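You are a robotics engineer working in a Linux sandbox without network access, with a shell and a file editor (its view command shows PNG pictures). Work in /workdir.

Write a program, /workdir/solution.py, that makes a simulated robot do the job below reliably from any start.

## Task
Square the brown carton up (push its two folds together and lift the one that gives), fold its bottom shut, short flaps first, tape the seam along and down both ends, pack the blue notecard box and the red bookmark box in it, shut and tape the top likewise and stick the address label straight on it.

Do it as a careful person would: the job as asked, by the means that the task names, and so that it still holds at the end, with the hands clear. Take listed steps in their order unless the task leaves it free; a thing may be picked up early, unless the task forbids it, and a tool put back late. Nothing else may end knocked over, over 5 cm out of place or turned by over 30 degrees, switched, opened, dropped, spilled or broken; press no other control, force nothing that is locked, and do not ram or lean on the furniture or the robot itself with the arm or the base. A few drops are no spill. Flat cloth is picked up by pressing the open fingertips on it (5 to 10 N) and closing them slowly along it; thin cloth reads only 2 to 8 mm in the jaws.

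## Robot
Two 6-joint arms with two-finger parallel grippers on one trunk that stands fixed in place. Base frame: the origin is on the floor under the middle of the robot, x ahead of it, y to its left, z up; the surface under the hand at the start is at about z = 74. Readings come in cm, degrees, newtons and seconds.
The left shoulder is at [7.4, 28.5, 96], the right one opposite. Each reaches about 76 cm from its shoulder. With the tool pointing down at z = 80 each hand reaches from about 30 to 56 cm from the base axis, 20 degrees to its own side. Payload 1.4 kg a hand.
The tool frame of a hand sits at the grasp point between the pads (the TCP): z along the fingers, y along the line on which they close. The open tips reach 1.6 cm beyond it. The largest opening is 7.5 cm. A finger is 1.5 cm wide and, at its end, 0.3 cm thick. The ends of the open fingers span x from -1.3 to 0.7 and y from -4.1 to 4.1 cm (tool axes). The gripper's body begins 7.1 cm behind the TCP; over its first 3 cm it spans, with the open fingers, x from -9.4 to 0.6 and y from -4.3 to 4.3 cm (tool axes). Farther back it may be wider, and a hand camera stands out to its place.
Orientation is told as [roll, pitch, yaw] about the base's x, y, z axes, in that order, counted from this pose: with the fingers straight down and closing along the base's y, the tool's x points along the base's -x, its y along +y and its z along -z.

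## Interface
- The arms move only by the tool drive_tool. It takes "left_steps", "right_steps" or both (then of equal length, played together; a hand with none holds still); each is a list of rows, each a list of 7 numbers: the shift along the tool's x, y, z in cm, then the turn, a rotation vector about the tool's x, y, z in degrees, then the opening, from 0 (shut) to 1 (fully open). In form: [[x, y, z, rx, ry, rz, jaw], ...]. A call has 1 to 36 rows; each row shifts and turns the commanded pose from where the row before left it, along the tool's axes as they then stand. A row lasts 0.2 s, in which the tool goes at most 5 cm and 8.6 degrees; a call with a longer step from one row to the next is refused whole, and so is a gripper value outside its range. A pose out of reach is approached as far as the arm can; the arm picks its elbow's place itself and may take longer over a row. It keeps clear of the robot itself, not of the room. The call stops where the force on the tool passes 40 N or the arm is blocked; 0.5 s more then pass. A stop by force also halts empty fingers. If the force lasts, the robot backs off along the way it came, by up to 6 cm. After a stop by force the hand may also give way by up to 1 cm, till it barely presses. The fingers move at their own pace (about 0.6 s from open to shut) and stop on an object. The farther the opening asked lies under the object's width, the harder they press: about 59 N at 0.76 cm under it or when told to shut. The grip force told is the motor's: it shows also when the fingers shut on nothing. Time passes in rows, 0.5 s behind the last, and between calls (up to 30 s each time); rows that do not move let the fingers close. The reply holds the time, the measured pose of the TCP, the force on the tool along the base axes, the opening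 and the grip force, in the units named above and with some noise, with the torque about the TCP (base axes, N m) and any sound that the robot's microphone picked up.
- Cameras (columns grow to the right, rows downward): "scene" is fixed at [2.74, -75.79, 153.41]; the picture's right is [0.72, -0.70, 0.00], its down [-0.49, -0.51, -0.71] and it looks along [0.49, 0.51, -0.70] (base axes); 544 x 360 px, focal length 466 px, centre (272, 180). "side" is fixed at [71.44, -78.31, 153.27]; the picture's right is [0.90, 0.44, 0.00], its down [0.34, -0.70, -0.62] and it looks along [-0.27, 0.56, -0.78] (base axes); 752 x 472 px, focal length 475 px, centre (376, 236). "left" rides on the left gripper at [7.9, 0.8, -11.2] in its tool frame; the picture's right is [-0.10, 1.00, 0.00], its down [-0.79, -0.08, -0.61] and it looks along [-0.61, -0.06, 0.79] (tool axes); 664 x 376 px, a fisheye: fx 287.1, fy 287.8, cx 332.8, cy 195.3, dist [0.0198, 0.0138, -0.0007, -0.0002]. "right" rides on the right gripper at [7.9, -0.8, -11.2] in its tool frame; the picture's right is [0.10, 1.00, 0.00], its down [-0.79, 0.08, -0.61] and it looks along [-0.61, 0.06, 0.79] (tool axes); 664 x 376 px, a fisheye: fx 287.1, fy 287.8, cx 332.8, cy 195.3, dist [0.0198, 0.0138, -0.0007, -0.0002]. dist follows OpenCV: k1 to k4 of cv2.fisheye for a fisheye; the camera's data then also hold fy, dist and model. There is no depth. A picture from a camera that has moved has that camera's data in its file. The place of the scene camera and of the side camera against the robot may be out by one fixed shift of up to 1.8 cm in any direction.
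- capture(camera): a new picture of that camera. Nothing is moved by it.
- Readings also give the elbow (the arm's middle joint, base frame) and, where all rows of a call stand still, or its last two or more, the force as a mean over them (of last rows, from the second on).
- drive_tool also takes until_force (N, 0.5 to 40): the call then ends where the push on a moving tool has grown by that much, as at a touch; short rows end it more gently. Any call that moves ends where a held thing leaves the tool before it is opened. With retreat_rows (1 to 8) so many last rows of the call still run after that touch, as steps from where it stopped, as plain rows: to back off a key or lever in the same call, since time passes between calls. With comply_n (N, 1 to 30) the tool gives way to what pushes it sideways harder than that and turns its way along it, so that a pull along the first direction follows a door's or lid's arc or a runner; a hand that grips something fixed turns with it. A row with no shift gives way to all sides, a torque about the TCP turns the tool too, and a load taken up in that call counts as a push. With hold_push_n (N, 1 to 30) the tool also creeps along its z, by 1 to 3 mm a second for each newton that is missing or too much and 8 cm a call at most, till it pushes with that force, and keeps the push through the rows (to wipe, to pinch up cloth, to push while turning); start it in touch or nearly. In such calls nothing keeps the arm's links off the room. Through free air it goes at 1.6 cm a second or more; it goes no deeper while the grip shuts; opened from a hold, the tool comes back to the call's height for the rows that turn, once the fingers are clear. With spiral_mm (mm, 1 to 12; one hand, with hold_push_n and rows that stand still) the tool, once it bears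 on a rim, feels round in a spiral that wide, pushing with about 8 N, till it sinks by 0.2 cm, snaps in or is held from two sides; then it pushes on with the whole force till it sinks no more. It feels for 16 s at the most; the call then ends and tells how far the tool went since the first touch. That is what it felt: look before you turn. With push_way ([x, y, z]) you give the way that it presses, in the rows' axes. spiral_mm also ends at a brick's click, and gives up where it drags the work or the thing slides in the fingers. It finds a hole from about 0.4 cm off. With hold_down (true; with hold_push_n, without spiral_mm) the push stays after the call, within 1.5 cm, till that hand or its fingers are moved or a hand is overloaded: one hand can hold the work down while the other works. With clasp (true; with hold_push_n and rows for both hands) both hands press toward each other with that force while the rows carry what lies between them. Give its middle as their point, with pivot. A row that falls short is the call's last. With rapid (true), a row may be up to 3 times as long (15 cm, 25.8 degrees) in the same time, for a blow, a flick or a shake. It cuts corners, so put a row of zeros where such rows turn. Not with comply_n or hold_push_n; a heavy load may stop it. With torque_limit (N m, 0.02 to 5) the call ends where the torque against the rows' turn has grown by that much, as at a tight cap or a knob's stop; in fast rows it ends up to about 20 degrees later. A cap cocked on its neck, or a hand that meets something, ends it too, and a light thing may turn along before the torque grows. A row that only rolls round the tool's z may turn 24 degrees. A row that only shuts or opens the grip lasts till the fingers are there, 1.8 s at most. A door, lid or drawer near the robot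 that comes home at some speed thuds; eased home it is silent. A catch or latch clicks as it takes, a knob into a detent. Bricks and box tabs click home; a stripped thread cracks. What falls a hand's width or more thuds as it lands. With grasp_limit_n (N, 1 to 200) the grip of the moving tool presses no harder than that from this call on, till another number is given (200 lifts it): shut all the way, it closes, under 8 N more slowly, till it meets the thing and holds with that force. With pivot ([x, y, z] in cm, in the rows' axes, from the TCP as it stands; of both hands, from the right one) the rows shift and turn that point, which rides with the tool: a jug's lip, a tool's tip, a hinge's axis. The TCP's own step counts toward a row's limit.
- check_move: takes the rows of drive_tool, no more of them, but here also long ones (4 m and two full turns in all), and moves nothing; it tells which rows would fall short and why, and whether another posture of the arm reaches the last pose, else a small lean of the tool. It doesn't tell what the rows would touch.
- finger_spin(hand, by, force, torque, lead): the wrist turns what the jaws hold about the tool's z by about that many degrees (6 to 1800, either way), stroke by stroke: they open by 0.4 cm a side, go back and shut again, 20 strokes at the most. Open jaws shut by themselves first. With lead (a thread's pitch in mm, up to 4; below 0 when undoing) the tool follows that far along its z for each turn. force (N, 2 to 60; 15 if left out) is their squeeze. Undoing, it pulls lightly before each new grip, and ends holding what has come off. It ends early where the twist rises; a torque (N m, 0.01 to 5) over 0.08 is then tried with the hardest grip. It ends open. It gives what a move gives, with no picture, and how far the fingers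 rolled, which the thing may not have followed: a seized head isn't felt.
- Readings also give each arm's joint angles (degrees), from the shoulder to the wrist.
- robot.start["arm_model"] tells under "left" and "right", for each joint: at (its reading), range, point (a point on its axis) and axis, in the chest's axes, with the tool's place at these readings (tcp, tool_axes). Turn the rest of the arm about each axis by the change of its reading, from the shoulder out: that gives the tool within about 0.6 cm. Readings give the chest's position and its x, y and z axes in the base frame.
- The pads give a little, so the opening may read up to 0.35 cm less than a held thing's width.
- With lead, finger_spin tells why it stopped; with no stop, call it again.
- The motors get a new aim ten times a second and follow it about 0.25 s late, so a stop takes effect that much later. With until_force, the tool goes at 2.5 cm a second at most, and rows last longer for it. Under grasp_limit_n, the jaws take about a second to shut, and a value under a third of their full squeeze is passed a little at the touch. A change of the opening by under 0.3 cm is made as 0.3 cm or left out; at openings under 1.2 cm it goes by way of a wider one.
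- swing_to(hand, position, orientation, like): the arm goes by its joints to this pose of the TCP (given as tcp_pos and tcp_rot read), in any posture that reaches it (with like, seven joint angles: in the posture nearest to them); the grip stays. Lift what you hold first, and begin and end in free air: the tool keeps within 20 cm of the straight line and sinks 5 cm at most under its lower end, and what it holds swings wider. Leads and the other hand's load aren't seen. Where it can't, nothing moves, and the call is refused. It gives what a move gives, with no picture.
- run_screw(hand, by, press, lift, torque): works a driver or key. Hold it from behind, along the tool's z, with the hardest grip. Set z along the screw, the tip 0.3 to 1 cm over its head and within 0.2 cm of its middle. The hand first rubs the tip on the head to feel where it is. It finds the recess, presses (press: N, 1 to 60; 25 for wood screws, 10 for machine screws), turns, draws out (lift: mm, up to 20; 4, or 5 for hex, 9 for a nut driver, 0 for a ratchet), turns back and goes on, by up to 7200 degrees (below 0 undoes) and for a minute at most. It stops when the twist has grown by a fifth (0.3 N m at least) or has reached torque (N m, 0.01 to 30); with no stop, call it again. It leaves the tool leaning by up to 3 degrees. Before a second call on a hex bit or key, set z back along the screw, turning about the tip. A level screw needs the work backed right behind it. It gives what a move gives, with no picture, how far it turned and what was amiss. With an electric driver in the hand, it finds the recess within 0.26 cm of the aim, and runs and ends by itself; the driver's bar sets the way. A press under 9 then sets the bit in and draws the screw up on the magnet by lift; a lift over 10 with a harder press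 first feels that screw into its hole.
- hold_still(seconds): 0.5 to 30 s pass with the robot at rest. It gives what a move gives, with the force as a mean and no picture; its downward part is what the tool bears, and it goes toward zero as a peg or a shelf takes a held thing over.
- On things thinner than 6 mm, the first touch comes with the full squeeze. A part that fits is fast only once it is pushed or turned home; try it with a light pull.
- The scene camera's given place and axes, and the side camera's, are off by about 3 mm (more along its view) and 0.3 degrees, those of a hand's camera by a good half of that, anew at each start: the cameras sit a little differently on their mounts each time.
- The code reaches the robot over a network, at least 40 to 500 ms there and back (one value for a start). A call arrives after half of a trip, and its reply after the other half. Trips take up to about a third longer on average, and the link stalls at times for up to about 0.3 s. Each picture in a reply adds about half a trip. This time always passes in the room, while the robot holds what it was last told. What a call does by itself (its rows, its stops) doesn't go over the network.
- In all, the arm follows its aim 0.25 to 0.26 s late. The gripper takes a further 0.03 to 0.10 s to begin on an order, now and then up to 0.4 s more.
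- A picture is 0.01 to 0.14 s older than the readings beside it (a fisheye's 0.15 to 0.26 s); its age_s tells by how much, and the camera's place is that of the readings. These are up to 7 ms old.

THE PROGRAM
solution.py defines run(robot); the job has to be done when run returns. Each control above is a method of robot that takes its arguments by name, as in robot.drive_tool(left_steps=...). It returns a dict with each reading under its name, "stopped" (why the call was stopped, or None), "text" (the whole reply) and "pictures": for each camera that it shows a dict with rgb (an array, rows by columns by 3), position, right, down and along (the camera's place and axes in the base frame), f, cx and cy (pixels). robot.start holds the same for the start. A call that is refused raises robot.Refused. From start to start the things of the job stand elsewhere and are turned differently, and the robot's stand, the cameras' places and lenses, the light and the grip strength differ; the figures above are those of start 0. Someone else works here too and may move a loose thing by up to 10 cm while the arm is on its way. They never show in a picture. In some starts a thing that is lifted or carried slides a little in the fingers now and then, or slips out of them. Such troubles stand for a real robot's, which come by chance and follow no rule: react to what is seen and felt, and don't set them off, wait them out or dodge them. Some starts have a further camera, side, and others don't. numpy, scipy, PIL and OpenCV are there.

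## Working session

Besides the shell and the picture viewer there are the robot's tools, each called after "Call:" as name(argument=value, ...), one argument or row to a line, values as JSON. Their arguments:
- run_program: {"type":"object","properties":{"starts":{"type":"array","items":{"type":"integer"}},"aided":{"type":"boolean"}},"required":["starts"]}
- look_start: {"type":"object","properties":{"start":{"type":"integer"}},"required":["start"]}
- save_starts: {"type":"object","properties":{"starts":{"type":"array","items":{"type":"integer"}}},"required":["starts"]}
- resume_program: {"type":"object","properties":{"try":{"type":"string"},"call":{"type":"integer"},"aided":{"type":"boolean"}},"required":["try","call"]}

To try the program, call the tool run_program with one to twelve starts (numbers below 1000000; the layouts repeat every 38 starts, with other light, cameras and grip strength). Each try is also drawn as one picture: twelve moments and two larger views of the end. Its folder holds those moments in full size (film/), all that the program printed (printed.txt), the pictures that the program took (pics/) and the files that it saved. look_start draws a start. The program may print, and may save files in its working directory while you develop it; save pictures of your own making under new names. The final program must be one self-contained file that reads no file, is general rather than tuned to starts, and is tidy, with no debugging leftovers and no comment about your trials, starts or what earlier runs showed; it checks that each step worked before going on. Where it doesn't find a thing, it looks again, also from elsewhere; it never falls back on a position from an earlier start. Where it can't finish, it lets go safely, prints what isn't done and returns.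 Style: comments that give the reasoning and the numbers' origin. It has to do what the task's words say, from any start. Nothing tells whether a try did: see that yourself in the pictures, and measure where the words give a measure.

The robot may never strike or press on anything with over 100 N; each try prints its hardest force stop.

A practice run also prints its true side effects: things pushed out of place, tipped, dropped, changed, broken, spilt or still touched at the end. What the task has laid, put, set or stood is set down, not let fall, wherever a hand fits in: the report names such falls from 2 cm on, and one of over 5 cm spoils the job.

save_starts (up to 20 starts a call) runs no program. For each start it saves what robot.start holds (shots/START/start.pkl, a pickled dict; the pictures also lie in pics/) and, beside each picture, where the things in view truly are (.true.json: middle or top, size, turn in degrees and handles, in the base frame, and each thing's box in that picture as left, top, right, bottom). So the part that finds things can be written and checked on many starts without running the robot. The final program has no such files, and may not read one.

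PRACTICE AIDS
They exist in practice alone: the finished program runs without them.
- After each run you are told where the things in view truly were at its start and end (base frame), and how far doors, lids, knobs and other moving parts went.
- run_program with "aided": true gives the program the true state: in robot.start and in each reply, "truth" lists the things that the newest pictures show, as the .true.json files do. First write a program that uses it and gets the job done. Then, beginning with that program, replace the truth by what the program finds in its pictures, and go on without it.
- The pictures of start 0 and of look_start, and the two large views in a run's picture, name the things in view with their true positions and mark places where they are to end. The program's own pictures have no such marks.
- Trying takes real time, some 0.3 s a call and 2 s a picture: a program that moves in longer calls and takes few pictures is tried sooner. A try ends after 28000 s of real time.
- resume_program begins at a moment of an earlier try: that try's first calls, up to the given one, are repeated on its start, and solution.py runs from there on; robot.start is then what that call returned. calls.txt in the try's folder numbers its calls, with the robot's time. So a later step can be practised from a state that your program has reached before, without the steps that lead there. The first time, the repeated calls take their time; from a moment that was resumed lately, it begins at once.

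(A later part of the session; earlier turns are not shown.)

```bash
cd /workdir && cat src/70_tape.py src/75_turn.py src/77_pack.py src/90_job.py
```

```text
# ---------------------------------------------------------------- taping

# In the gun's frame: the roller that presses the tape on.
ROLLER, ROLLER_RADIUS = vec(14.25, -5.15, 0), 1.1
# From the carton's middle to the roller's, when it runs on an end wall.
ON_WALL = (LENGTH + CARD) / 2 + ROLLER_RADIUS


def gun_on(carton, along, up, lean):
    """The gun with its roller so far along and above the seam's middle, its handle leaning ahead."""
    d = level(carton.yaw)
    nose, back = -Z * cos(lean) - d * sin(lean), Z * sin(lean) - d * cos(lean)
    turn = np.c_[nose, back, np.cross(nose, back)]
    return replace(GUN, place=top_of(carton) + along * d + up * Z - turn @ ROLLER, turn=turn)


def rolling(carton, grip, steps):
    """Aims for steps of: along, up, lean, push along, push down."""
    return [grip.aim(gun_on(carton, along, up, lean), 0, ahead * level(carton.yaw) - down * Z, ROLLER)
            for along, up, lean, ahead, down in steps]


AT_THE_WALL = (-ON_WALL, -5, -35)
UP_THE_WALL = ((*AT_THE_WALL, 4, 0), (-ON_WALL, -2.2, -30, 4, 0))
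ONTO_THE_TOP = ((-ON_WALL, -1.5, -25, 2, 0), (-ON_WALL, 1.3, -15, 0, -1), (-9.6, 1.3, -5, 0, 0), (-9.6, 1.1, 0, 0, 7),
                (-4, 1.1, 10, 1, 7))
ALONG_THE_TOP = ((2, 1.1, 25, 1, 8), (8, 1.1, 42, 1, 8), (9.4, 1.1, 46, 0, 7))
DOWN_THE_WALL = ((9.4, 1.1, 48, 0, 1), (12.2, 1.1, 48, 0.5, 0), (12.2, -2.4, 48, 0, 1), (ON_WALL, -2.4, 48, -5, 2),
                 (ON_WALL, -4, 48, -5, 2), (ON_WALL, -5.5, 48, -5, 2))
CUTTING = ((ON_WALL, -5.5, 40, -5, 0), (ON_WALL, -5.5, 32, -5, 0), (13.5, -5.5, 25, -3, 0), (16, -4, 25, 0, 0))
TAPE_RUN = ((-16, -5, -35, 0, 0),) + UP_THE_WALL + ONTO_THE_TOP + ALONG_THE_TOP + DOWN_THE_WALL + CUTTING


def steadying(carton, hold, force=0.0):
    """The shut left fingers on the far flap, clear of the tape, against the gun's push on the last wall."""
    along, towards, tilt, roll = hold
    return tips_at(top_of(carton) + carton.turn @ vec(along, -5.3, 0.1), pointing(towards, tilt, roll), 0, -force * Z)


HOLDS = list(product((2, -2, 5), (-90, -105), (72, 60), (-45, 0, -80)))
ACROSS_SEAM = (180, 50)


def hold_for(work, carton):
    """The best way for the left hand to steady the carton while the gun passes, and the room left."""
    way = rolling(carton, TAPING, ALONG_THE_TOP + DOWN_THE_WALL + CUTTING)
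    return roomiest(HOLDS, lambda hold: work.ease(replace(carton, upper=SHUT), without=[GUN.name], right=way,
                                                  loads={"right": TAPING.load(GUN)}, left=steadying(carton, hold)), 3.5)


def roll_on(work, grip, steps, holding):
    """Take the gun through the steps while the left hand takes up its push. Returns what was heard."""
    arms, d = work.arms, level(work.carton.yaw)
    arms.heard = ""
    # One call a step: the arms then catch up with their aims, and the roller cuts no corners.
    for aim in rolling(work.carton, grip, steps):
        arms.move(step=1, turn=4, right=aim, left=replace(holding, force=holding.force - 0.5 * (aim.force @ d) * d))
    return arms.heard


def follow_wall(work, grip):
    """The push may have slid the carton along; the roller shows where its wall now is."""
    carton, gun = work.carton, grip.held(GUN, work.arms.measured("right"))
    d = level(carton.yaw)
    work.note(replace(carton, place=carton.place + ((gun.place + gun.turn @ ROLLER - carton.place) @ d + ON_WALL) * d))


def lay_tape(work, grip):
    """Lay one strip from end wall to end wall. Tape that sticks and unwinds is heard to rip."""
    arms, hold = work.arms, hold_for(work, work.carton)[0]
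    open_on, pressing = on_both_longs(work.carton, ACROSS_SEAM, 4, 35, 0), shutting(work.carton, ACROSS_SEAM, 4)
    work.travel(GUN.name, left=open_on.shifted(5 * Z))
    arms.move(step=1, left=[open_on, *pressing])
    work.note(replace(work.carton, upper=SHUT))
    for push in (5, 7):
        heard = roll_on(work, grip, [(*AT_THE_WALL, force, 0) for force in (1, push)], pressing[-1])
        follow_wall(work, grip)
        if "rip" in heard:
            break
    heard += roll_on(work, grip, UP_THE_WALL, pressing[-1])
    follow_wall(work, grip)
    stuck = ["rip" in heard]
    heard = roll_on(work, grip, ONTO_THE_TOP, pressing[-1])
    # From here on the tape holds the flaps down, and the left hand makes way for the gun.
    arms.move(left=[replace(pressing[-1], force=np.zeros(3)), pressing[-1].backed(6)])
    beside, steady = steadying(work.carton, hold), steadying(work.carton, hold, 13)
    work.travel(GUN.name, left=beside.shifted(4 * Z))
    arms.move(step=1, left=[beside, steady])
    for steps in (ALONG_THE_TOP, DOWN_THE_WALL):
        heard += roll_on(work, grip, steps, steady)
        stuck += ["rip" in arms.heard and "snap" not in heard]
    cut = "snap" in roll_on(work, grip, CUTTING, steady)
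    if not cut:
        # A free length of 10 cm tears off at the blade.
        roll_on(work, grip, [(15, 7, 25, 0, 0)], steady)
    arms.move(left=[beside, beside.shifted(5 * Z)])
    work.rest("left")
    return all(stuck)


def tape_seam(work):
    arms = work.arms
    grip = pick(work, "right", GUN.name, lambda gun: TAPING)
    parked = work.things[GUN.name]
    arms.move(step=1, right=grip.aim(parked).shifted(4 * Z))
    work.travel(GUN.name, right=rolling(work.carton, grip, TAPE_RUN)[0])
    taped = lay_tape(work, seated(work, "right", GUN, grip))
    work.travel(GUN.name, right=grip.aim(parked).shifted(5 * Z))
    put(work, "right", parked, seated(work, "right", GUN, grip))
    return taped


def bare_share(views, middle, way, steps):
    """The share of those steps along a face's middle line at which there is seen to be no tape.

    The tape is more orange than the card beside it by 0.5 in log colour.
    """
    across = np.cross(*way)
    points = middle + steps[:, None, None] * way[0] + np.arange(-6, 6.1, 0.25)[:, None] * across
    votes = np.zeros(len(steps))
    for view in views:
        colours, free = view.sample(points)
        tint, _ = tint_and_light(colours)
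        orange, sides = tint[..., 1] - tint[..., 2], free & (np.abs(np.arange(-6, 6.1, 0.25)) > 4)
        sharpness = (unit(view.place - middle) @ way[1] - 0.25) * view.focal[0] / np.linalg.norm(view.place - middle)
        if sharpness > 0 and sides.sum() > 10:
            taped = orange > np.median(orange[sides]) + 0.25
            votes += sharpness * ((2 * taped - 1) * free)[:, 21:28].sum(axis=1)
    return (votes < 0).mean()


def gaps_in_tape(work):
    """The shares that lack tape: of the seam, and of the first 4 cm down each end wall."""
    carton, top, d = work.carton, top_of(work.carton), level(work.carton.yaw)
    ends = [(top + out * (LENGTH + CARD) / 2, out) for out in (d, -d)]
    views = [view for hand, (edge, out) in zip(HANDS, ends) for view in work.look_at(hand, edge, 20, (45, 60), out)]
    views += work.picture(*work.eyes.fixed)
    return [bare_share(views, top, (d, Z), np.arange(-10, 10, 0.25)),
            *(bare_share(views, edge, (-Z, out), np.arange(0.8, 4, 0.25)) for edge, out in ends)]


# ---------------------------------------------------------------- turning the carton over

# Ways to set a hand against an end wall: its slant off the wall's normal, the side that it comes
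# from (0: the shut end, 90: the near long wall), and its roll. In all, the idle finger clears the carton.
CLASPS = [(*way, roll) for way in ((40, 60), (40, 75), (40, 45), (50, 60), (50, 75), (30, 60), (30, 75), (30, 45),
                                   (30, 20), (30, 0), (40, 0)) for roll in (90, 270)]
# The wrists follow the tipping carton only this far. The table then turns it on between the pads.
FOLLOWED = 60


def clasping(carton, hand, style, force=0.0, off=0.0):
    """Only the pads have much friction, so the open jaws straddle the corner and one pad's edge presses."""
    (slant, around, roll), (d, n, u) = style, carton.turn.T
    around += max(0, np.degrees(np.arccos(min(1, u[2]))) - FOLLOWED)
    out, whence = d if hand == "left" else -d, u * cos(around) + n * sin(around)
    turn = axes(-out * cos(slant) - whence * sin(slant), whence) @ turned(Z * roll)
    pad = -np.sign(whence @ turn[:, 1]) * OPENING / 2 * Y
    point = carton.place + 4 * n + out * ((LENGTH + CARD) / 2 + off)
    return replace(tips_at(point - turn @ pad, turn, 1, -force * out), contact=TIP + pad)


def clasp_style(work, hand, poses):
    def rate(style):
        way = [clasping(pose, hand, style) for pose in poses]
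        ends = [clasping(pose, hand, style, off=2.5) for pose in (poses[0], poses[-1])]
        return min(work.ease(without=["carton"], **{hand: way + ends}), work.ease(poses[0], **{hand: way[0]}))

    return roomiest(CLASPS, rate)


def room_to_clasp(work, poses):
    room = min(work.gap_round(pose) + 1.5 + max(0, 1 - work.gap_round(poses[0])) for pose in poses[1:])
    for hand in HANDS[::-1]:
        if room > -1:
            room = min(room, clasp_style(work, hand, poses)[1])
    return room


def clasp(work, poses):
    """Take the carton between both hands through the poses."""
    arms, styles = work.arms, {hand: clasp_style(work, hand, poses)[0] for hand in HANDS}

    def both(carton, *how):
        return {hand: clasping(carton, hand, styles[hand], *how) for hand in HANDS}

    work.travel(**both(poses[0], 0, 2.5))
    # It weighs 1 N; 8 N gives friction to spare and leaves the walls flat.
    arms.move(step=1, **together([both(poses[0], force) for force in (0, 8)]))
    arms.move(step=1, turn=3, **together([both(pose, 8) for pose in poses]))
    arms.move(step=1, **together([both(poses[-1]), both(poses[-1], 0, 2.5)]))
    work.note(poses[-1])


def laying(standing):
    """The carton on its way from standing on its open flaps to lying with them towards the robot.

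    It is turned in the air, set on the far flap's edge, and laid over that edge.
    """
    way = [standing]
    for angle, away, clear in ((0, 0, 1.5), (15, 0, 1.5), (30, -1, 1.5), (45, -2, 1.5), (FOLLOWED, -3, 0.5),
                               (70, -1, 0), (80, 1, 0), (90, 3, -0.2)):
        pose = tipped(standing.place + away * level(standing.yaw - 90), standing.yaw, angle - 90, 90)
        way.append(replace(pose, upper=SHUT,
                           place=pose.place + (TABLE + clear - np.concatenate(replace(pose, upper=SHUT).parts())[:, 2].min()) * Z))
    return way


def slide(work, what, spots, rate):
    """Slide the standing carton between both hands to the nearest of the spots that suits."""
    def room_at(place):
        room = min(work.over_table(place.box().corners()) + 2, work.gap_round(place) + 1)
        room = min(room, rate(place)) if room > -1 else room
        return min(room, room_to_clasp(work, sliding(carton, place)) + 0.5) if room > -1 else room

    carton = work.carton
    spots = sorted(spots, key=lambda s: np.linalg.norm([*(s[:2] - carton.place[:2]), 0.1 * wrap(s[2] - carton.yaw)]))
    clasp(work, sliding(carton, choose(what, (laid(carton, *spot) for spot in spots), room_at)))
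    work.inspect()


def lay_down(work):
    """Slide the carton to where both hands can tip it over and one can then raise it, and tip it."""
    def rate(standing):
        way = laying(standing)
        room = room_to_clasp(work, way)
        return room if room < -1 else min(room, roomiest(
            PINCHES, lambda pinch: work.ease(way[-1], **{pinch[0]: taking_long(way[-1], pinch)}))[1])

    for enough in (1.5, 0.5):
        if rate(work.carton) < enough:
            slide(work, "tip the carton over", product(work.edge + np.arange(9, 28, 3), range(-22, 0, 4), (95, 85, 105)), rate)
    standing = work.carton
    clasp(work, laying(standing))
    check(work.inspect(otherwise=[standing]).turn[2, 1] > 0.9, "the carton has not tipped over")


# ---------------------------------------------------------------- packing

def lowering(carton, thing):
    """The left hand's aims from above the flaps to the thing's place beside a long wall.

    From its body to its camera the hand is 19.8 cm long, with 20.6 between the short flaps. So the
    body goes in first, and moves up to its flap before the camera follows. High up, the fingers
    tilt away from the shoulder for reach; low down, they lean out to keep the body off the wall.
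    """
    (d, n, _), (width, _, height) = carton.turn.T, thing.size
    side, away = n if thing.name == GOODS[0].name else -n, level(heading(carton.place - BELIEVED["left"].place))
    # The floor is two layers of card.
    place = vec(*carton.place[:2], TABLE + 2 * CARD + height + 0.4)
    return [Aim(place + up * Z + along * d + share * (5.8 - width / 2) * side,
                turned(np.cross(tilt * away + 8 * share * side, Z)) @ axes(-Z, d), 0)
            for up, along, share, tilt in ((21, 0, 0, 25), (12, 1, 0, 15), (7, 1.2, 0.3, 5), (4.5, 1.2, 0.5, 0),
                                           (2.8, -0.8, 1, 0), (0, -0.8, 1, 0))]


def packing_places(work):
    """Places for the open carton at which it can be packed and its short flaps taken, the best first."""
    def room(carton):
        supposed = work.supposing(carton)
        tests = (lambda: 2 * work.over_table(carton.box().corners()) + 2,
                 lambda: work.gap_round(carton),
                 *(partial(work.ease, without=["carton"], left=lowering(carton, good)) for good in GOODS),
                 *(lambda good=good: box_grip(supposed, work.things[good.name])[1] for good in GOODS),
                 *(lambda hand=hand: short_style(work, hand, carton, carton)[1] + 1 for hand in HANDS))
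        return least(tests)

    spots = sorted(product(work.edge + np.arange(7, 24, 2), range(-16, 6, 2), (100, 112, 88)),
                   key=lambda s: np.linalg.norm((vec(s) - (38, -6, 100)) * (1, 1, 0.2)))
    return best_first((standing_carton(spot[:2], spot[2], False) for spot in spots), room)


def box_grip(work, thing):
    return roomiest(box_grips(thing, [0]), partial(ease_of_grip, work, "left", thing))


def lies_inside(work, good):
    """Whether a look from above shows the box's colour over half of its own area of the carton's floor."""
    carton = work.carton
    floor = np.stack(np.broadcast_arrays(*np.ix_(np.arange(-10, 10, 0.25), np.arange(-6.7, 6.7, 0.25)), -2), axis=-1)
    for hand in HANDS:
        for view in work.look_at(hand, carton.place, 32, tilts=(0, 10)):
            colours, free = view.sample(carton.place + floor @ carton.turn.T)
            if (free * (colour_classes(colours, view)[good.material] > 0.8)).sum() / 16 > 0.25 * good.size[:2].prod():
                return True
    return False


def pack(work, good):
    arms, name = work.arms, good.name
    grip = pick(work, "left", name, lambda thing: box_grip(work, thing)[0])
    thing, way = work.things[name], lowering(work.carton, good)
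    arms.move(step=1, left=grip.aim(thing).shifted(5 * Z))
    work.travel(name, left=way[0])
    arms.move(step=1.2, left=way)
    check(arms.measured("left").place[2] < way[-1].place[2] + 1, f"the {name} does not go down into the carton")
    work.unload("left")
    jaw = (grip.width + 0.8) / OPENING
    arms.grip("left", jaw, grasp_limit_n=200)
    arms.move(step=1.5, left=[replace(aim, jaw=jaw) for aim in way[::-1]])
    check(lies_inside(work, good), f"the {name} is not in the carton")
    del work.things[name]


# ---------------------------------------------------------------- the job

def free_hands(work):
    """After a mishap: put back what a hand still carries, let go of all else, and draw the hands back."""
    arms = work.arms
    for hand in HANDS:
        now, (thing, grip) = arms.measured(hand), work.carried.get(hand, (None, None))
        if not thing or abs(arms.width(hand) - grip.width) > 0.7:
            work.unload(hand)
            now.jaw = min(1, now.jaw + 0.2) if arms.width(hand) > 0.1 else 0
            arms.move(options={"grasp_limit_n": 200}, **{hand: now})
        ways = (now.backed(back).shifted(up * Z) for back, up in ((5, 3), (0, 7), (5, 0), (2, 1), (0, 0)))
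        arms.move(step=1.5, **{hand: next((aim for aim in ways if slack(arms.joints(hand, aim)) > 1), now)})
    for hand in sorted(HANDS, key=work.carried.__contains__):
        if hand in work.carried:
            thing, grip = work.carried[hand]
            work.travel(thing.name, **{hand: grip.aim(thing).shifted(5 * Z)})
            put(work, hand, thing, seated(work, hand, thing, grip))
        work.rest(hand)


def persist(work, step, *arguments, tries=4):
    """Every step begins by looking where things are, so after a mishap it is simply taken again."""
    for tries_left in range(tries - 1, -1, -1):
        try:
            return step(work, *arguments)
        except Failed as failure:
            if not tries_left:
                raise
            print(f"Trying again: {failure}")
            free_hands(work)


def square(work):
    for push in (17, 24):
        bring_flat(work)
        square_up(work, push)
        if work.inspect(corner=12, otherwise=[opened(work.carton, FLAT)]).corner > 65:
            return
    raise Failed("the carton does not stay open")


def closing_places(work, on_flaps):
    """Places for the standing carton at which it can be folded and taped, the best first."""
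    def room(carton):
        shut, gun = replace(carton, upper=SHUT), {"right": TAPING.load(GUN)}
        return least((lambda: 2 * work.over_table(carton.box().corners()) + 2,
                      lambda: work.gap_round(carton, GUN.name),
                      lambda: short_style(work, "left", carton, carton)[1],
                      lambda: work.ease(shut, without=[GUN.name], loads=gun, right=rolling(carton, TAPING, TAPE_RUN)),
                      lambda: long_style(work, carton, "right")[1] + 0.5,
                      lambda: long_style(work, carton, "left")[1],
                      lambda: short_style(work, "right", carton, carton)[1],
                      lambda: hold_for(work, carton)[1] - 1.5))

    spots = sorted(product(work.edge + np.arange(9, 30, 2), range(-26, -3, 2), (128, 122, 134)),
                   key=lambda s: np.linalg.norm((vec(s) - (42 if on_flaps else 45, -14, 128)) * (1, 1, 0.3)))
    return best_first((standing_carton(spot[:2], spot[2], on_flaps) for spot in spots), room)


def erect(work, places):
    lying = work.carton
    try:
        stand_up(work, places(work))
    except Failed as failure:
        print(f"Looking again: {failure}")
        free_hands(work)
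    check(work.inspect(corner=12, otherwise=[lying]).turn[2, 2] > 0.9, "the carton does not stand")


def close_shorts(work, on_flaps):
    goal = work.carton if on_flaps else next(closing_places(work, on_flaps), None)
    check(goal, "there is no room to close the carton")
    fold_shorts(work, goal)
    check(work.inspect(corner=3, flaps=(8, 8, 3, 3)).upper[:2].min() > 60, "a short flap has sprung back")


def close_longs(work):
    fold_longs(work)
    check(work.inspect(flaps=(2, 2, 6, 6)).upper[2:].min() > 25, "a long flap has sprung back")


def tape(work):
    for _ in range(3):
        heard = tape_seam(work)
        work.inspect()
        gaps = gaps_in_tape(work)
        print("tape", heard, np.round(gaps, 2))
        if max(gaps) < 0.2:
            return
        work.note(replace(work.carton, upper=vec(86, 86, 45, 45)))


STEPS = (("finding the things", survey),
         ("laying the tape gun ready", turn_gun),
         ("making room", clear_goods),
         ("squaring the carton up", square),
         ("standing it bottom up", erect, partial(closing_places, on_flaps=True)),
         ("folding the bottom's short flaps", close_shorts, True),
         ("folding the bottom's long flaps", close_longs),
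         ("taping the bottom", tape),
         ("tipping the carton over", lay_down),
         ("standing it upright", erect, packing_places),
         *((f"packing the {good.name}", pack, good) for good in GOODS),
         ("folding the top's short flaps", close_shorts, False),
         ("folding the top's long flaps", close_longs),
         ("taping the top", tape),
         ("sticking the label on", stick_label),
         ("checking the label", check_label),
         ("putting the tape gun back", return_gun))


def run(robot):
    work = Work(robot)
    for done, (_, step, *arguments) in enumerate(STEPS):
        try:
            persist(work, step, *arguments)
        except (Failed, robot.Refused) as failure:
            print(f"Stopped, as {failure}. Not done: {', '.join(what for what, *_ in STEPS[done:])}.")
            break
    free_hands(work)
```

```bash
cd /workdir && cat src/80_label.py && cat dev/harness.py && cat x/full.py && cat lg pv vw && ls dev x
```

```text
# ---------------------------------------------------------------- the label

# The label sticks 2.3 cm out of its feeder; the fingertips take this much of that.
BITE = 1.4
# Ways to pinch it: how steeply the fingers come down, their slant in its plane, and the roll.
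AT_LABEL = list(product((35, 45), (-25, 0, -50, -70, 25), (90, -90)))
# As the leaflet shows it: the label's middle lies this far from the seam, on the near flap.
BESIDE_SEAM = 3.5


def label_from(end, towards, pitch):
    """The label with its held end at a point, running towards a heading and dipping by the pitch."""
    turn = turned(Z * (towards - 90)) @ turned(-X * pitch)
    return replace(LABEL, place=end + turn[:, 1] * LABEL.size[1] / 2, turn=turn)


def held_end(label):
    return label.place - label.turn[:, 1] * LABEL.size[1] / 2


def label_grip(style):
    turn = pointing(90 + style[1], 90, style[2])
    return Grip((BITE - LABEL.size[1] / 2) * Y - turn @ TIP, turn, 0.4, 0)


def peeling(label, style):
    """Aims for: before the label and astride it; pinching it and peeling it up off the feeder.

    Its first 3.2 cm bend up into line with the fingers, so the hand rises as they shut.
    """
    grip, pitch, towards = label_grip(style), style[0], wrap(label.yaw + 90, 180)
    end = label.place - LABEL.size[1] / 2 * level(towards)
    steps = ((BITE * sin(pitch), 0), (3.2 * sin(pitch), 3.2 - 3.2 * cos(pitch)), (4, 0.8), (7, 2), (12, 2))
    astride, *lifted = (grip.aim(label_from(end + up * Z + ahead * level(towards), towards, pitch))
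                        for up, ahead in steps)
    astride.jaw = grip.opening
    return [astride.shifted(-4 * level(towards + style[1])), astride], lifted


def sticking(carton, grip, up, jaw=0):
    """The label's held end that far over its place."""
    end = top_of(carton) + carton.turn @ vec(LABEL.size[1] / 2, BESIDE_SEAM, up)
    return grip.aim(label_from(end, carton.yaw + 180, 35), jaw)


def dabbing(carton, slant, along, across=0.0, force=0.0, up=0.0):
    """The right fingertips, 3 cm apart, on the label."""
    point = top_of(carton) + carton.turn @ vec(along, BESIDE_SEAM + across, up)
    return tips_at(point, pointing(carton.yaw + slant, 30), 0.4, -force * Z)


def label_style(work):
    """The best ways for the left hand to take the label and the right one to press it on, and the room left."""
    carton, label = work.carton, work.things[LABEL.name]

    def rate(choice):
        style, slant = choice
        return least((lambda: work.ease(work.things[FEEDER.name], label, left=chain(*peeling(label, style))),
                      lambda: work.ease(carton, left=[sticking(carton, label_grip(style), up) for up in (12, 2)],
                                        right=dabbing(carton, slant, -3))))

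    return roomiest(product(AT_LABEL, (-20, -40)), rate)


def label_in_hand(work, grip):
    """The grip as the cameras show it. The label may have turned between the pads, and it droops a little."""
    tool = work.arms.measured("left")
    held = grip.held(LABEL, tool)

    def bent(change):
        turn = held.turn @ turned(Z * change[2]) @ turned(-X * (6 + change[3]))
        return replace(held, place=held_end(held) + held.turn @ (*change[:2], 0) + turn[:, 1] * LABEL.size[1] / 2, turn=turn)

    views = work.look_at("right", held.place, 25, facing=held.turn[:, 2]) + work.picture(*work.eyes.fixed)
    found = work.fit(held, views, bent, (0.4, 0.4, 3, 4))
    check(found, "the label is not in the left hand")
    turn = axes(held.turn[:, 2], found.turn[:, 0])
    return grip.showing(replace(held, place=held_end(found) + turn[:, 1] * LABEL.size[1] / 2, turn=turn), tool)


def stick_label(work):
    arms = work.arms
    label = work.things[LABEL.name]
    work.note(feeder_under(work.find(label, work.look_at("left", label.place, 25) + work.picture(*work.eyes.fixed))))
    if label_style(work)[1] < 0.8:
        slide(work, "take the label", product(work.edge + np.arange(8, 28, 3), range(-34, -8, 4), (128, 115, 100)),
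              lambda carton: label_style(work.supposing(carton))[1])
    carton, ((style, slant), room) = work.carton, label_style(work)
    check(room > -1, "there is no room to take the label")
    (before, astride), (pinched, *lifted) = peeling(work.things[LABEL.name], style)
    work.rest("right")
    work.travel(left=before)
    arms.move(step=1, left=astride)
    arms.move(step=0.4, left=pinched)
    arms.move(step=1, left=lifted)
    # It hangs 7 cm below the fingers and its glue must touch nothing on the way.
    grip = label_grip(style)
    arms.load["left"] = replace(grip.load(LABEL), weight=0)
    carry(work, "left", LABEL.name, sticking(carton, grip, 14))
    arms.load["left"] = Load()
    grip = label_in_hand(work, grip)
    del work.things[LABEL.name]
    # The far end lands first and is pressed on; the held end then slides off the lower finger.
    arms.move(step=1, left=sticking(carton, grip, 3))
    work.travel(right=dabbing(carton, slant, -3, up=5))
    arms.move(step=1, right=[dabbing(carton, slant, -3, force=force) for force in (0, 6)])
    arms.move(step=1, left=sticking(carton, grip, 2))
    arms.grip("left", 0.25)
    arms.move(step=1, left=sticking(carton, grip, 3.2, 0.25).shifted(4 * level(carton.yaw)))
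    work.rest("left")
    # The pads grip so well that a wipe would drag the carton along, so the label is dabbed down.
    for along in np.linspace(-3.8, 3.8, 6):
        arms.move(step=1, right=replace(arms.aim["right"], force=np.zeros(3)).shifted(1.5 * Z))
        arms.move(step=1, right=[dabbing(carton, slant, along, up=1.5), dabbing(carton, slant, along, force=6)])
    arms.move(right=dabbing(carton, slant, 3.8, up=6))


def check_label(work):
    carton = work.inspect()
    label = label_from(top_of(carton) + carton.turn @ vec(LABEL.size[1] / 2, BESIDE_SEAM, 0), carton.yaw + 180, 0)
    views = work.look_at("right", label.place, 22)
    found = best_fit([Sight(view, label.place, 9, "white", work.table) for view in views], label.slid, vec(1, 1, 4))
    print("label", found.place - label.place, wrap(found.yaw - label.yaw))
# ================= dev harness (never part of the final program) =================
import sys,os,glob,pickle,dataclasses,time
sys.path.insert(0,'/workdir/dev')
import lib
np.set_printoptions(precision=2,suppress=True,linewidth=170)
LIVE=os.getcwd().startswith('/workdir/runs')
def freeze(o):
    if dataclasses.is_dataclass(o) or isinstance(o,View): return ('__dc__',type(o).__name__,freeze(vars(o)))
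    if isinstance(o,dict): return {k:freeze(v) for k,v in o.items()}
    if isinstance(o,(list,tuple)): return type(o)(freeze(v) for v in o)
    return o
def thaw(o):
    if isinstance(o,tuple) and len(o)==3 and isinstance(o[0],str) and o[0]=='__dc__':
        c=globals()[o[1]]; x=c.__new__(c); x.__dict__.update(thaw(o[2])); return x
    if isinstance(o,dict): return {k:thaw(v) for k,v in o.items()}
    if isinstance(o,(list,tuple)): return type(o)(thaw(v) for v in o)
    return o
def state(w):
    cut=lambda o,*k:{n:v for n,v in vars(o).items() if n not in k}
    return freeze((cut(w,'robot','arms','eyes'),cut(w.arms,'robot','reply','random'),cut(w.eyes,'robot','arms')))
class Spy:
    def __init__(s,robot):
        s.robot=robot; s.start=robot.start; s.Refused=robot.Refused; s.T={}; s.work=None; s.r=robot.start; s.n=0; s.off=np.zeros(3); s.note(robot.start)
    def note(s,r):
        for t in r.get('truth',[]) or []: s.T[t['name']]=t
        if 't' in r: s.r=r
        if LIVE and s.work:
            with open('states.pkl','ab') as f: pickle.dump((s.n,{k:v for k,v in s.r.items() if k not in('pictures','text','truth')},s.T,s.off,state(s.work)),f)
        if r.get('stopped'): print(f'   #{s.n} STOP',r['stopped'])
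        if LIVE and r.get('heard'): print(f'   #{s.n} HEARD',r['heard'])
        for k in r:
            if 'reach' in k or 'short' in k: print(f'   #{s.n} SHORT',k,r[k])
        return r
    def __getattr__(s,n):
        def call(**kw): r=getattr(s.robot,n)(**kw); s.n+=1; return s.note(r)
        return call
def states(run,start='*'):
    o={}
    with open(glob.glob(f'/workdir/runs/{run:03d}_start{start}')[0]+'/states.pkl','rb') as f:
        while True:
            try: x=pickle.load(f); o[x[0]]=x
            except EOFError: return o
def begin(robot,run=None,call=None,start='*'):
    global S,ARMS,W
    if LIVE: sys.stdout=open('log.txt','w',buffering=1)
    S=Spy(robot)
    if run is None: W=Work(S)
    else:
        S.n,r,T,S.off,stt=states(run,start)[call]; S.T={**T,**S.T}
        if not LIVE: robot.resume(r,thaw(stt)[1]['command']); S.start=S.r=robot.start
        W=Work.__new__(Work); W.robot=S; W.arms=Arms(S); W.eyes=Eyes.__new__(Eyes); W.eyes.robot,W.eyes.arms=S,W.arms
        for o,d in zip((W,W.arms,W.eyes),thaw(stt)): o.__dict__.update(d)
    S.work=W; ARMS=W.arms
    take=W.eyes.take
    def keep(c):
        v=take(c)
        if LIVE and W.table is not None:
            os.makedirs('views',exist_ok=True); d={k:x for k,x in vars(v).items() if k!='rgb'}; d['hidden']=np.packbits(v.hidden); d['rgb']=cv2.imencode('.png',v.rgb)[1]
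            pickle.dump(d,open(f'views/{S.n:04d}_{c}.pkl','wb'))
        return v
    Eyes.take_=getattr(Eyes,'take_',Eyes.take); take=lambda c:Eyes.take_(W.eyes,c); Eyes.take=lambda s,c:keep(c)
    return W
def mark(tag):
    S.note({}); print(f"== {tag}: call {S.n} t={S.r['t']:.0f} cpu={time.process_time():.0f}")
def cap(*cs):
    if not LIVE: return
    return [W.eyes.take(c) for c in cs if c in HANDS or c in W.eyes.fixed]
def f1(v): return '['+' '.join(f'{x:.1f}' for x in v)+']'
NAMES={'tape gun':'red tape gun','label':'address label'}
def offset():
    S.off=np.mean([W.things[n].place-S.T[NAMES.get(n,n)]['centre'] for n in(GUN.name,GOODS[0].name,GOODS[1].name) if NAMES.get(n,n) in S.T] or [np.zeros(3)],axis=0)*(1,1,0); print('offset',f1(S.off))
def tr(n):
    t=S.T.get(NAMES.get(n,n)); k=W.things[n]
    if t: print('  ',n,'believed',f1(k.place),f'{k.yaw:.0f}','true',f1(vec(t['centre'])+S.off),t.get('yaw'),'tilt',t.get('tilt'))
def tframe():
    """truth: centre, long axis d (right->left wall), n (front->back), u (bottom->top)"""
    g=lambda n:vec(S.T['brown carton '+n]['centre'])+S.off
    L,R=g('left wall'),g('right wall'); c=(L+R)/2
    return c,unit(L-R),unit(g('back wall')-c),-unit(S.T['brown carton back wall']['axis'])
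def ang(n): return S.T['brown carton '+n]['now']
def st(tag='',hands=HANDS,carton=True):
    o=f'#{S.n} {tag}'
    if carton and 'brown carton right wall' in S.T and 'brown carton left wall' in S.T and 'brown carton back wall' in S.T:
        c,d,n,u=tframe(); g=lambda n:f"{S.T.get('brown carton '+n,{}).get('now',np.nan):.0f}"
        o+=f" c{f1(c)} hd{heading(d):.0f} dz{d[2]:.2f} th{np.degrees(np.arctan2(-u[2],u@np.cross(d,Z))):.0f} sh{g('left wall')} B:"+','.join(g(w+' bottom flap') for w in('left','right','front','back'))+' T:'+','.join(g(w+' top flap') for w in('left','right','front','back'))
    for h in([hands] if isinstance(hands,str) else hands):
        m=ARMS.measured(h)
        o+=f" {h[0].upper()} e{f1(m.tip-ARMS.aim[h].tip)} F{f1(push(h))} w{S.r[h+'_grip_width']:.1f}"
    print(o)
def bel():
    k=W.carton; print('   believed',f1(k.place),f'hd{k.yaw:.0f} corner{k.corner:.0f}',k.upper.round(),k.lower.round())
def push(h):
    """force that the tool exerts at its tip, from how far the joints trail the command"""
    m,c=ARMS.reading(h),ARMS.command[h]; q=joints_for(BELIEVED[h],m.place,m.turn); P=Posture(BELIEVED[h],q)
    tau=(joints_for(BELIEVED[h],c.place,c.turn)-q)*STIFFNESS
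    J=vec([P.torques(e,m.place+m.turn@ARMS.aim[h].contact) for e in np.eye(3)]).T; w=1/vec(100,100,100,30,30,30)
    return np.linalg.lstsq(J*w[:,None],tau*w,rcond=None)[0]
def trace(hands=HANDS):
    """log the state after every call of Arms.move"""
    Arms.move_=getattr(Arms,'move_',Arms.move)
    def move(s,*a,**k):
        r=Arms.move_(s,*a,**k)
        if hands and sys._getframe(1).f_code.co_name!='travel': st(sys._getframe(1).f_code.co_name[:8],[h for h in hands if h in k])
        return r
    Arms.move=move
def tapes(): print('  ',[{k:v for k,v in t.items() if k!='box'} for n,t in S.T.items() if 'tape' in n and n!='red tape gun'])
def why(w,*T,loads=None,without=(),**ways):
    """what limits Work.ease"""
    a=w.arms; o=[]; B=[]; touched=[t.name for t in T]+list(without)
    names=['trunk','mast','wallx','wally']+[n for n in w.things if n not in touched]; boxes=list(TRUNK)+w.boxes('table',*touched)
    near=[('table',w.table)]+[(t.name,t.box()) for t in T]
    for h,way in ways.items():
        way=way if isinstance(way,list) else [way]; q=vec([a.joints(h,x) for x in way]); s=np.minimum(q-LOWEST,HIGHEST-q); i,j=np.unravel_index(s.argmin(),s.shape); o.append((s.min()/4,f'{h[0]}J{j+1}={q[i,j]:.0f}@{i}'))
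        c,r=a.balls(h,q,max(x.jaw or 0 for x in way),(loads or {}).get(h)); B.append((c,r))
        for n,b in zip(names,boxes):
            g=b.distance(c)-r
            if n in('trunk','mast'): g[:,:2]=99
            i,j=np.unravel_index(g.argmin(),g.shape); o.append((g.min(),f'{h[0]}b{j}-{n[:7]}@{i}'))
        for n,b in near:
            g=b.distance(c[:,:ABOVE_FINGERS])-r[:ABOVE_FINGERS]+2; i,j=np.unravel_index(g.argmin(),g.shape); o.append((g.min(),f'{h[0]}b{j}~{n[:7]}@{i}'))
    if len(B)==2: g=gap_between(*B); o.append((g.min(),f'twin@{g.argmin()}'))
    return ' '.join(f'{t}:{v:.1f}' for v,t in sorted(o)[:2])
def gun():
    """true roller against the true carton: along, across, up, lean"""
    t=S.T.get('red tape gun')
    if not LIVE or not t or 'brown carton right wall' not in S.T: return
    k=TAPING.held(GUN,ARMS.measured('right')); c,d,n,u=tframe(); d=d*np.sign(d@level(W.carton.yaw)); F=np.c_[d,np.cross(Z,d),Z]; r=k.place+k.turn@ROLLER
    print('      roller',f1((r-c-4.97*Z)@F),f'lean{np.degrees(np.arctan2(-k.turn[:,0]@d,-k.turn[2,0])):.0f}','gun true-believed',f1((vec(t['centre'])+S.off-k.place)@F))
def s2(tag=''):
    if not LIVE: return
    c,d,n,u=tframe(); print(f'#{S.n}',tag,f'c{f1(c)} hd{heading(d):.0f} dz{d[2]*21:.1f} th{np.degrees(np.arctan2(-u[2],u@np.cross(d,Z))):.0f}')
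def job(robot,run=None,call=None,start='*',first=0,last=99):
    """the steps first..last with marks"""
    w=begin(robot,run,call,start); inspect=Work.inspect; match=Work.match; M=[]
    def spy(s,*a,**k):
        M.clear(); r=inspect(s,*a,**k)
        if LIVE: print(f'   #{S.n} seen',f1(r.place),f'hd{r.yaw:.0f} c{r.corner:.0f}',r.upper.round().astype(int),f'm{M[-1]:.2f}'+('!'*(len(M)>3)),truth())
        return r
    def spy2(s,*a): M.append(match(s,*a)); return M[-1]
    Work.inspect=spy; Work.match=spy2
    for k,(what,step,*a) in enumerate(STEPS):
        if not first<=k<=last: continue
        try: persist(w,step,*a,tries=4 if LIVE else 1)
        except Failed as e: print(f'Not done {k} {what}: {e} #{S.n}'); break
        if k==0 and LIVE: offset()
        mark(f'{k} {step.__name__}')
    if last==99 and LIVE: free_hands(w)
def truth():
    try: c,d,n,u=tframe()
    except KeyError: return ''
    g=lambda n:f"{S.T.get('brown carton '+n,{}).get('now',np.nan):.0f}"
    return f"| {f1(c)} hd{heading(d):.0f} sh{g('left wall')} B:"+','.join(g(w+' bottom flap') for w in('left','right','front','back'))+' T:'+','.join(g(w+' top flap') for w in('left','right','front','back'))
def run(robot): job(robot)
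#!/bin/bash
# lg [run[:start]...]: logs, without the sounds
[ -z "$1" ] && set -- $(ls /workdir/runs | tail -1 | cut -d_ -f1)
for r in "$@"; do s=${r#*:}; [ "$s" = "$r" ] && s='*'; for d in /workdir/runs/$(printf %03d $((10#${r%:*})))_start$s; do echo "--- $(basename $d)"
sed -E 's/dz-?0.00 //; s/ th90//; s/np.float64//g; s/ [BT]:-?0,-?0,-?0,-?0//g; s/ B:90,90,90,90//; s/-0\.0([] ,])/0\1/g; s/0\.0([] ])/0\1/g; s/ gun true-believed/ g/; s/([0-9])\.([] ])/\1\2/g; s/ cpu=[0-9]+//; s/^== ([0-9]+) [a-z_]+: call ([0-9]+) t=.*/=\1@\2/; s/  +/ /g' $d/log.txt | cut -c1-200 | awk '/HEARD (rip|snap)/{next} /^=[0-9]/{h=h" "$0;next} {if(h)print h;h="";print} END{if(h)print h}'; done; done
#!/usr/bin/env python3
"""pv RUN cam[,cam] n [cols] [scale]: the last n raw pictures"""
import sys; sys.path.insert(0,'/workdir/dev')
from lib import *
a=sys.argv[1:]; ps=[p['rgb'] for c in a[1].split(',') for p in pics(a[0],c)[-int(a[2]):]]
k=float(a[4]) if len(a)>4 else 1
save('/workdir/v/a.png',tile([cv2.resize(p,None,fx=k,fy=k,interpolation=cv2.INTER_AREA) for p in ps],int(a[3]) if len(a)>3 else 2))
#!/usr/bin/env python3
"""vw RUN cam n x y z fov [px]: the last n pictures of that camera, centred on a point"""
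import sys; sys.path.insert(0,'/workdir/dev')
from lib import *
a=sys.argv[1:]; n=int(a[2]); px=int(a[7]) if len(a)>7 else 400
ps=[p for c in a[1].split(',') for p in pics(a[0],c)[-n:]]
save('/workdir/v/a.png',tile([look(p,A([float(v) for v in a[3:6]]),float(a[6]),px) for p in ps],min(len(ps),1300//px)))
dev:
__pycache__
build.py
core.py
cs.py
data.py
gs.py
gunhist.py
harness.py
hist.py
lay.py
layouts.pkl
lib.py
mock.py
slips.py
th.py
vv.py

x:
e.py
full.py
```

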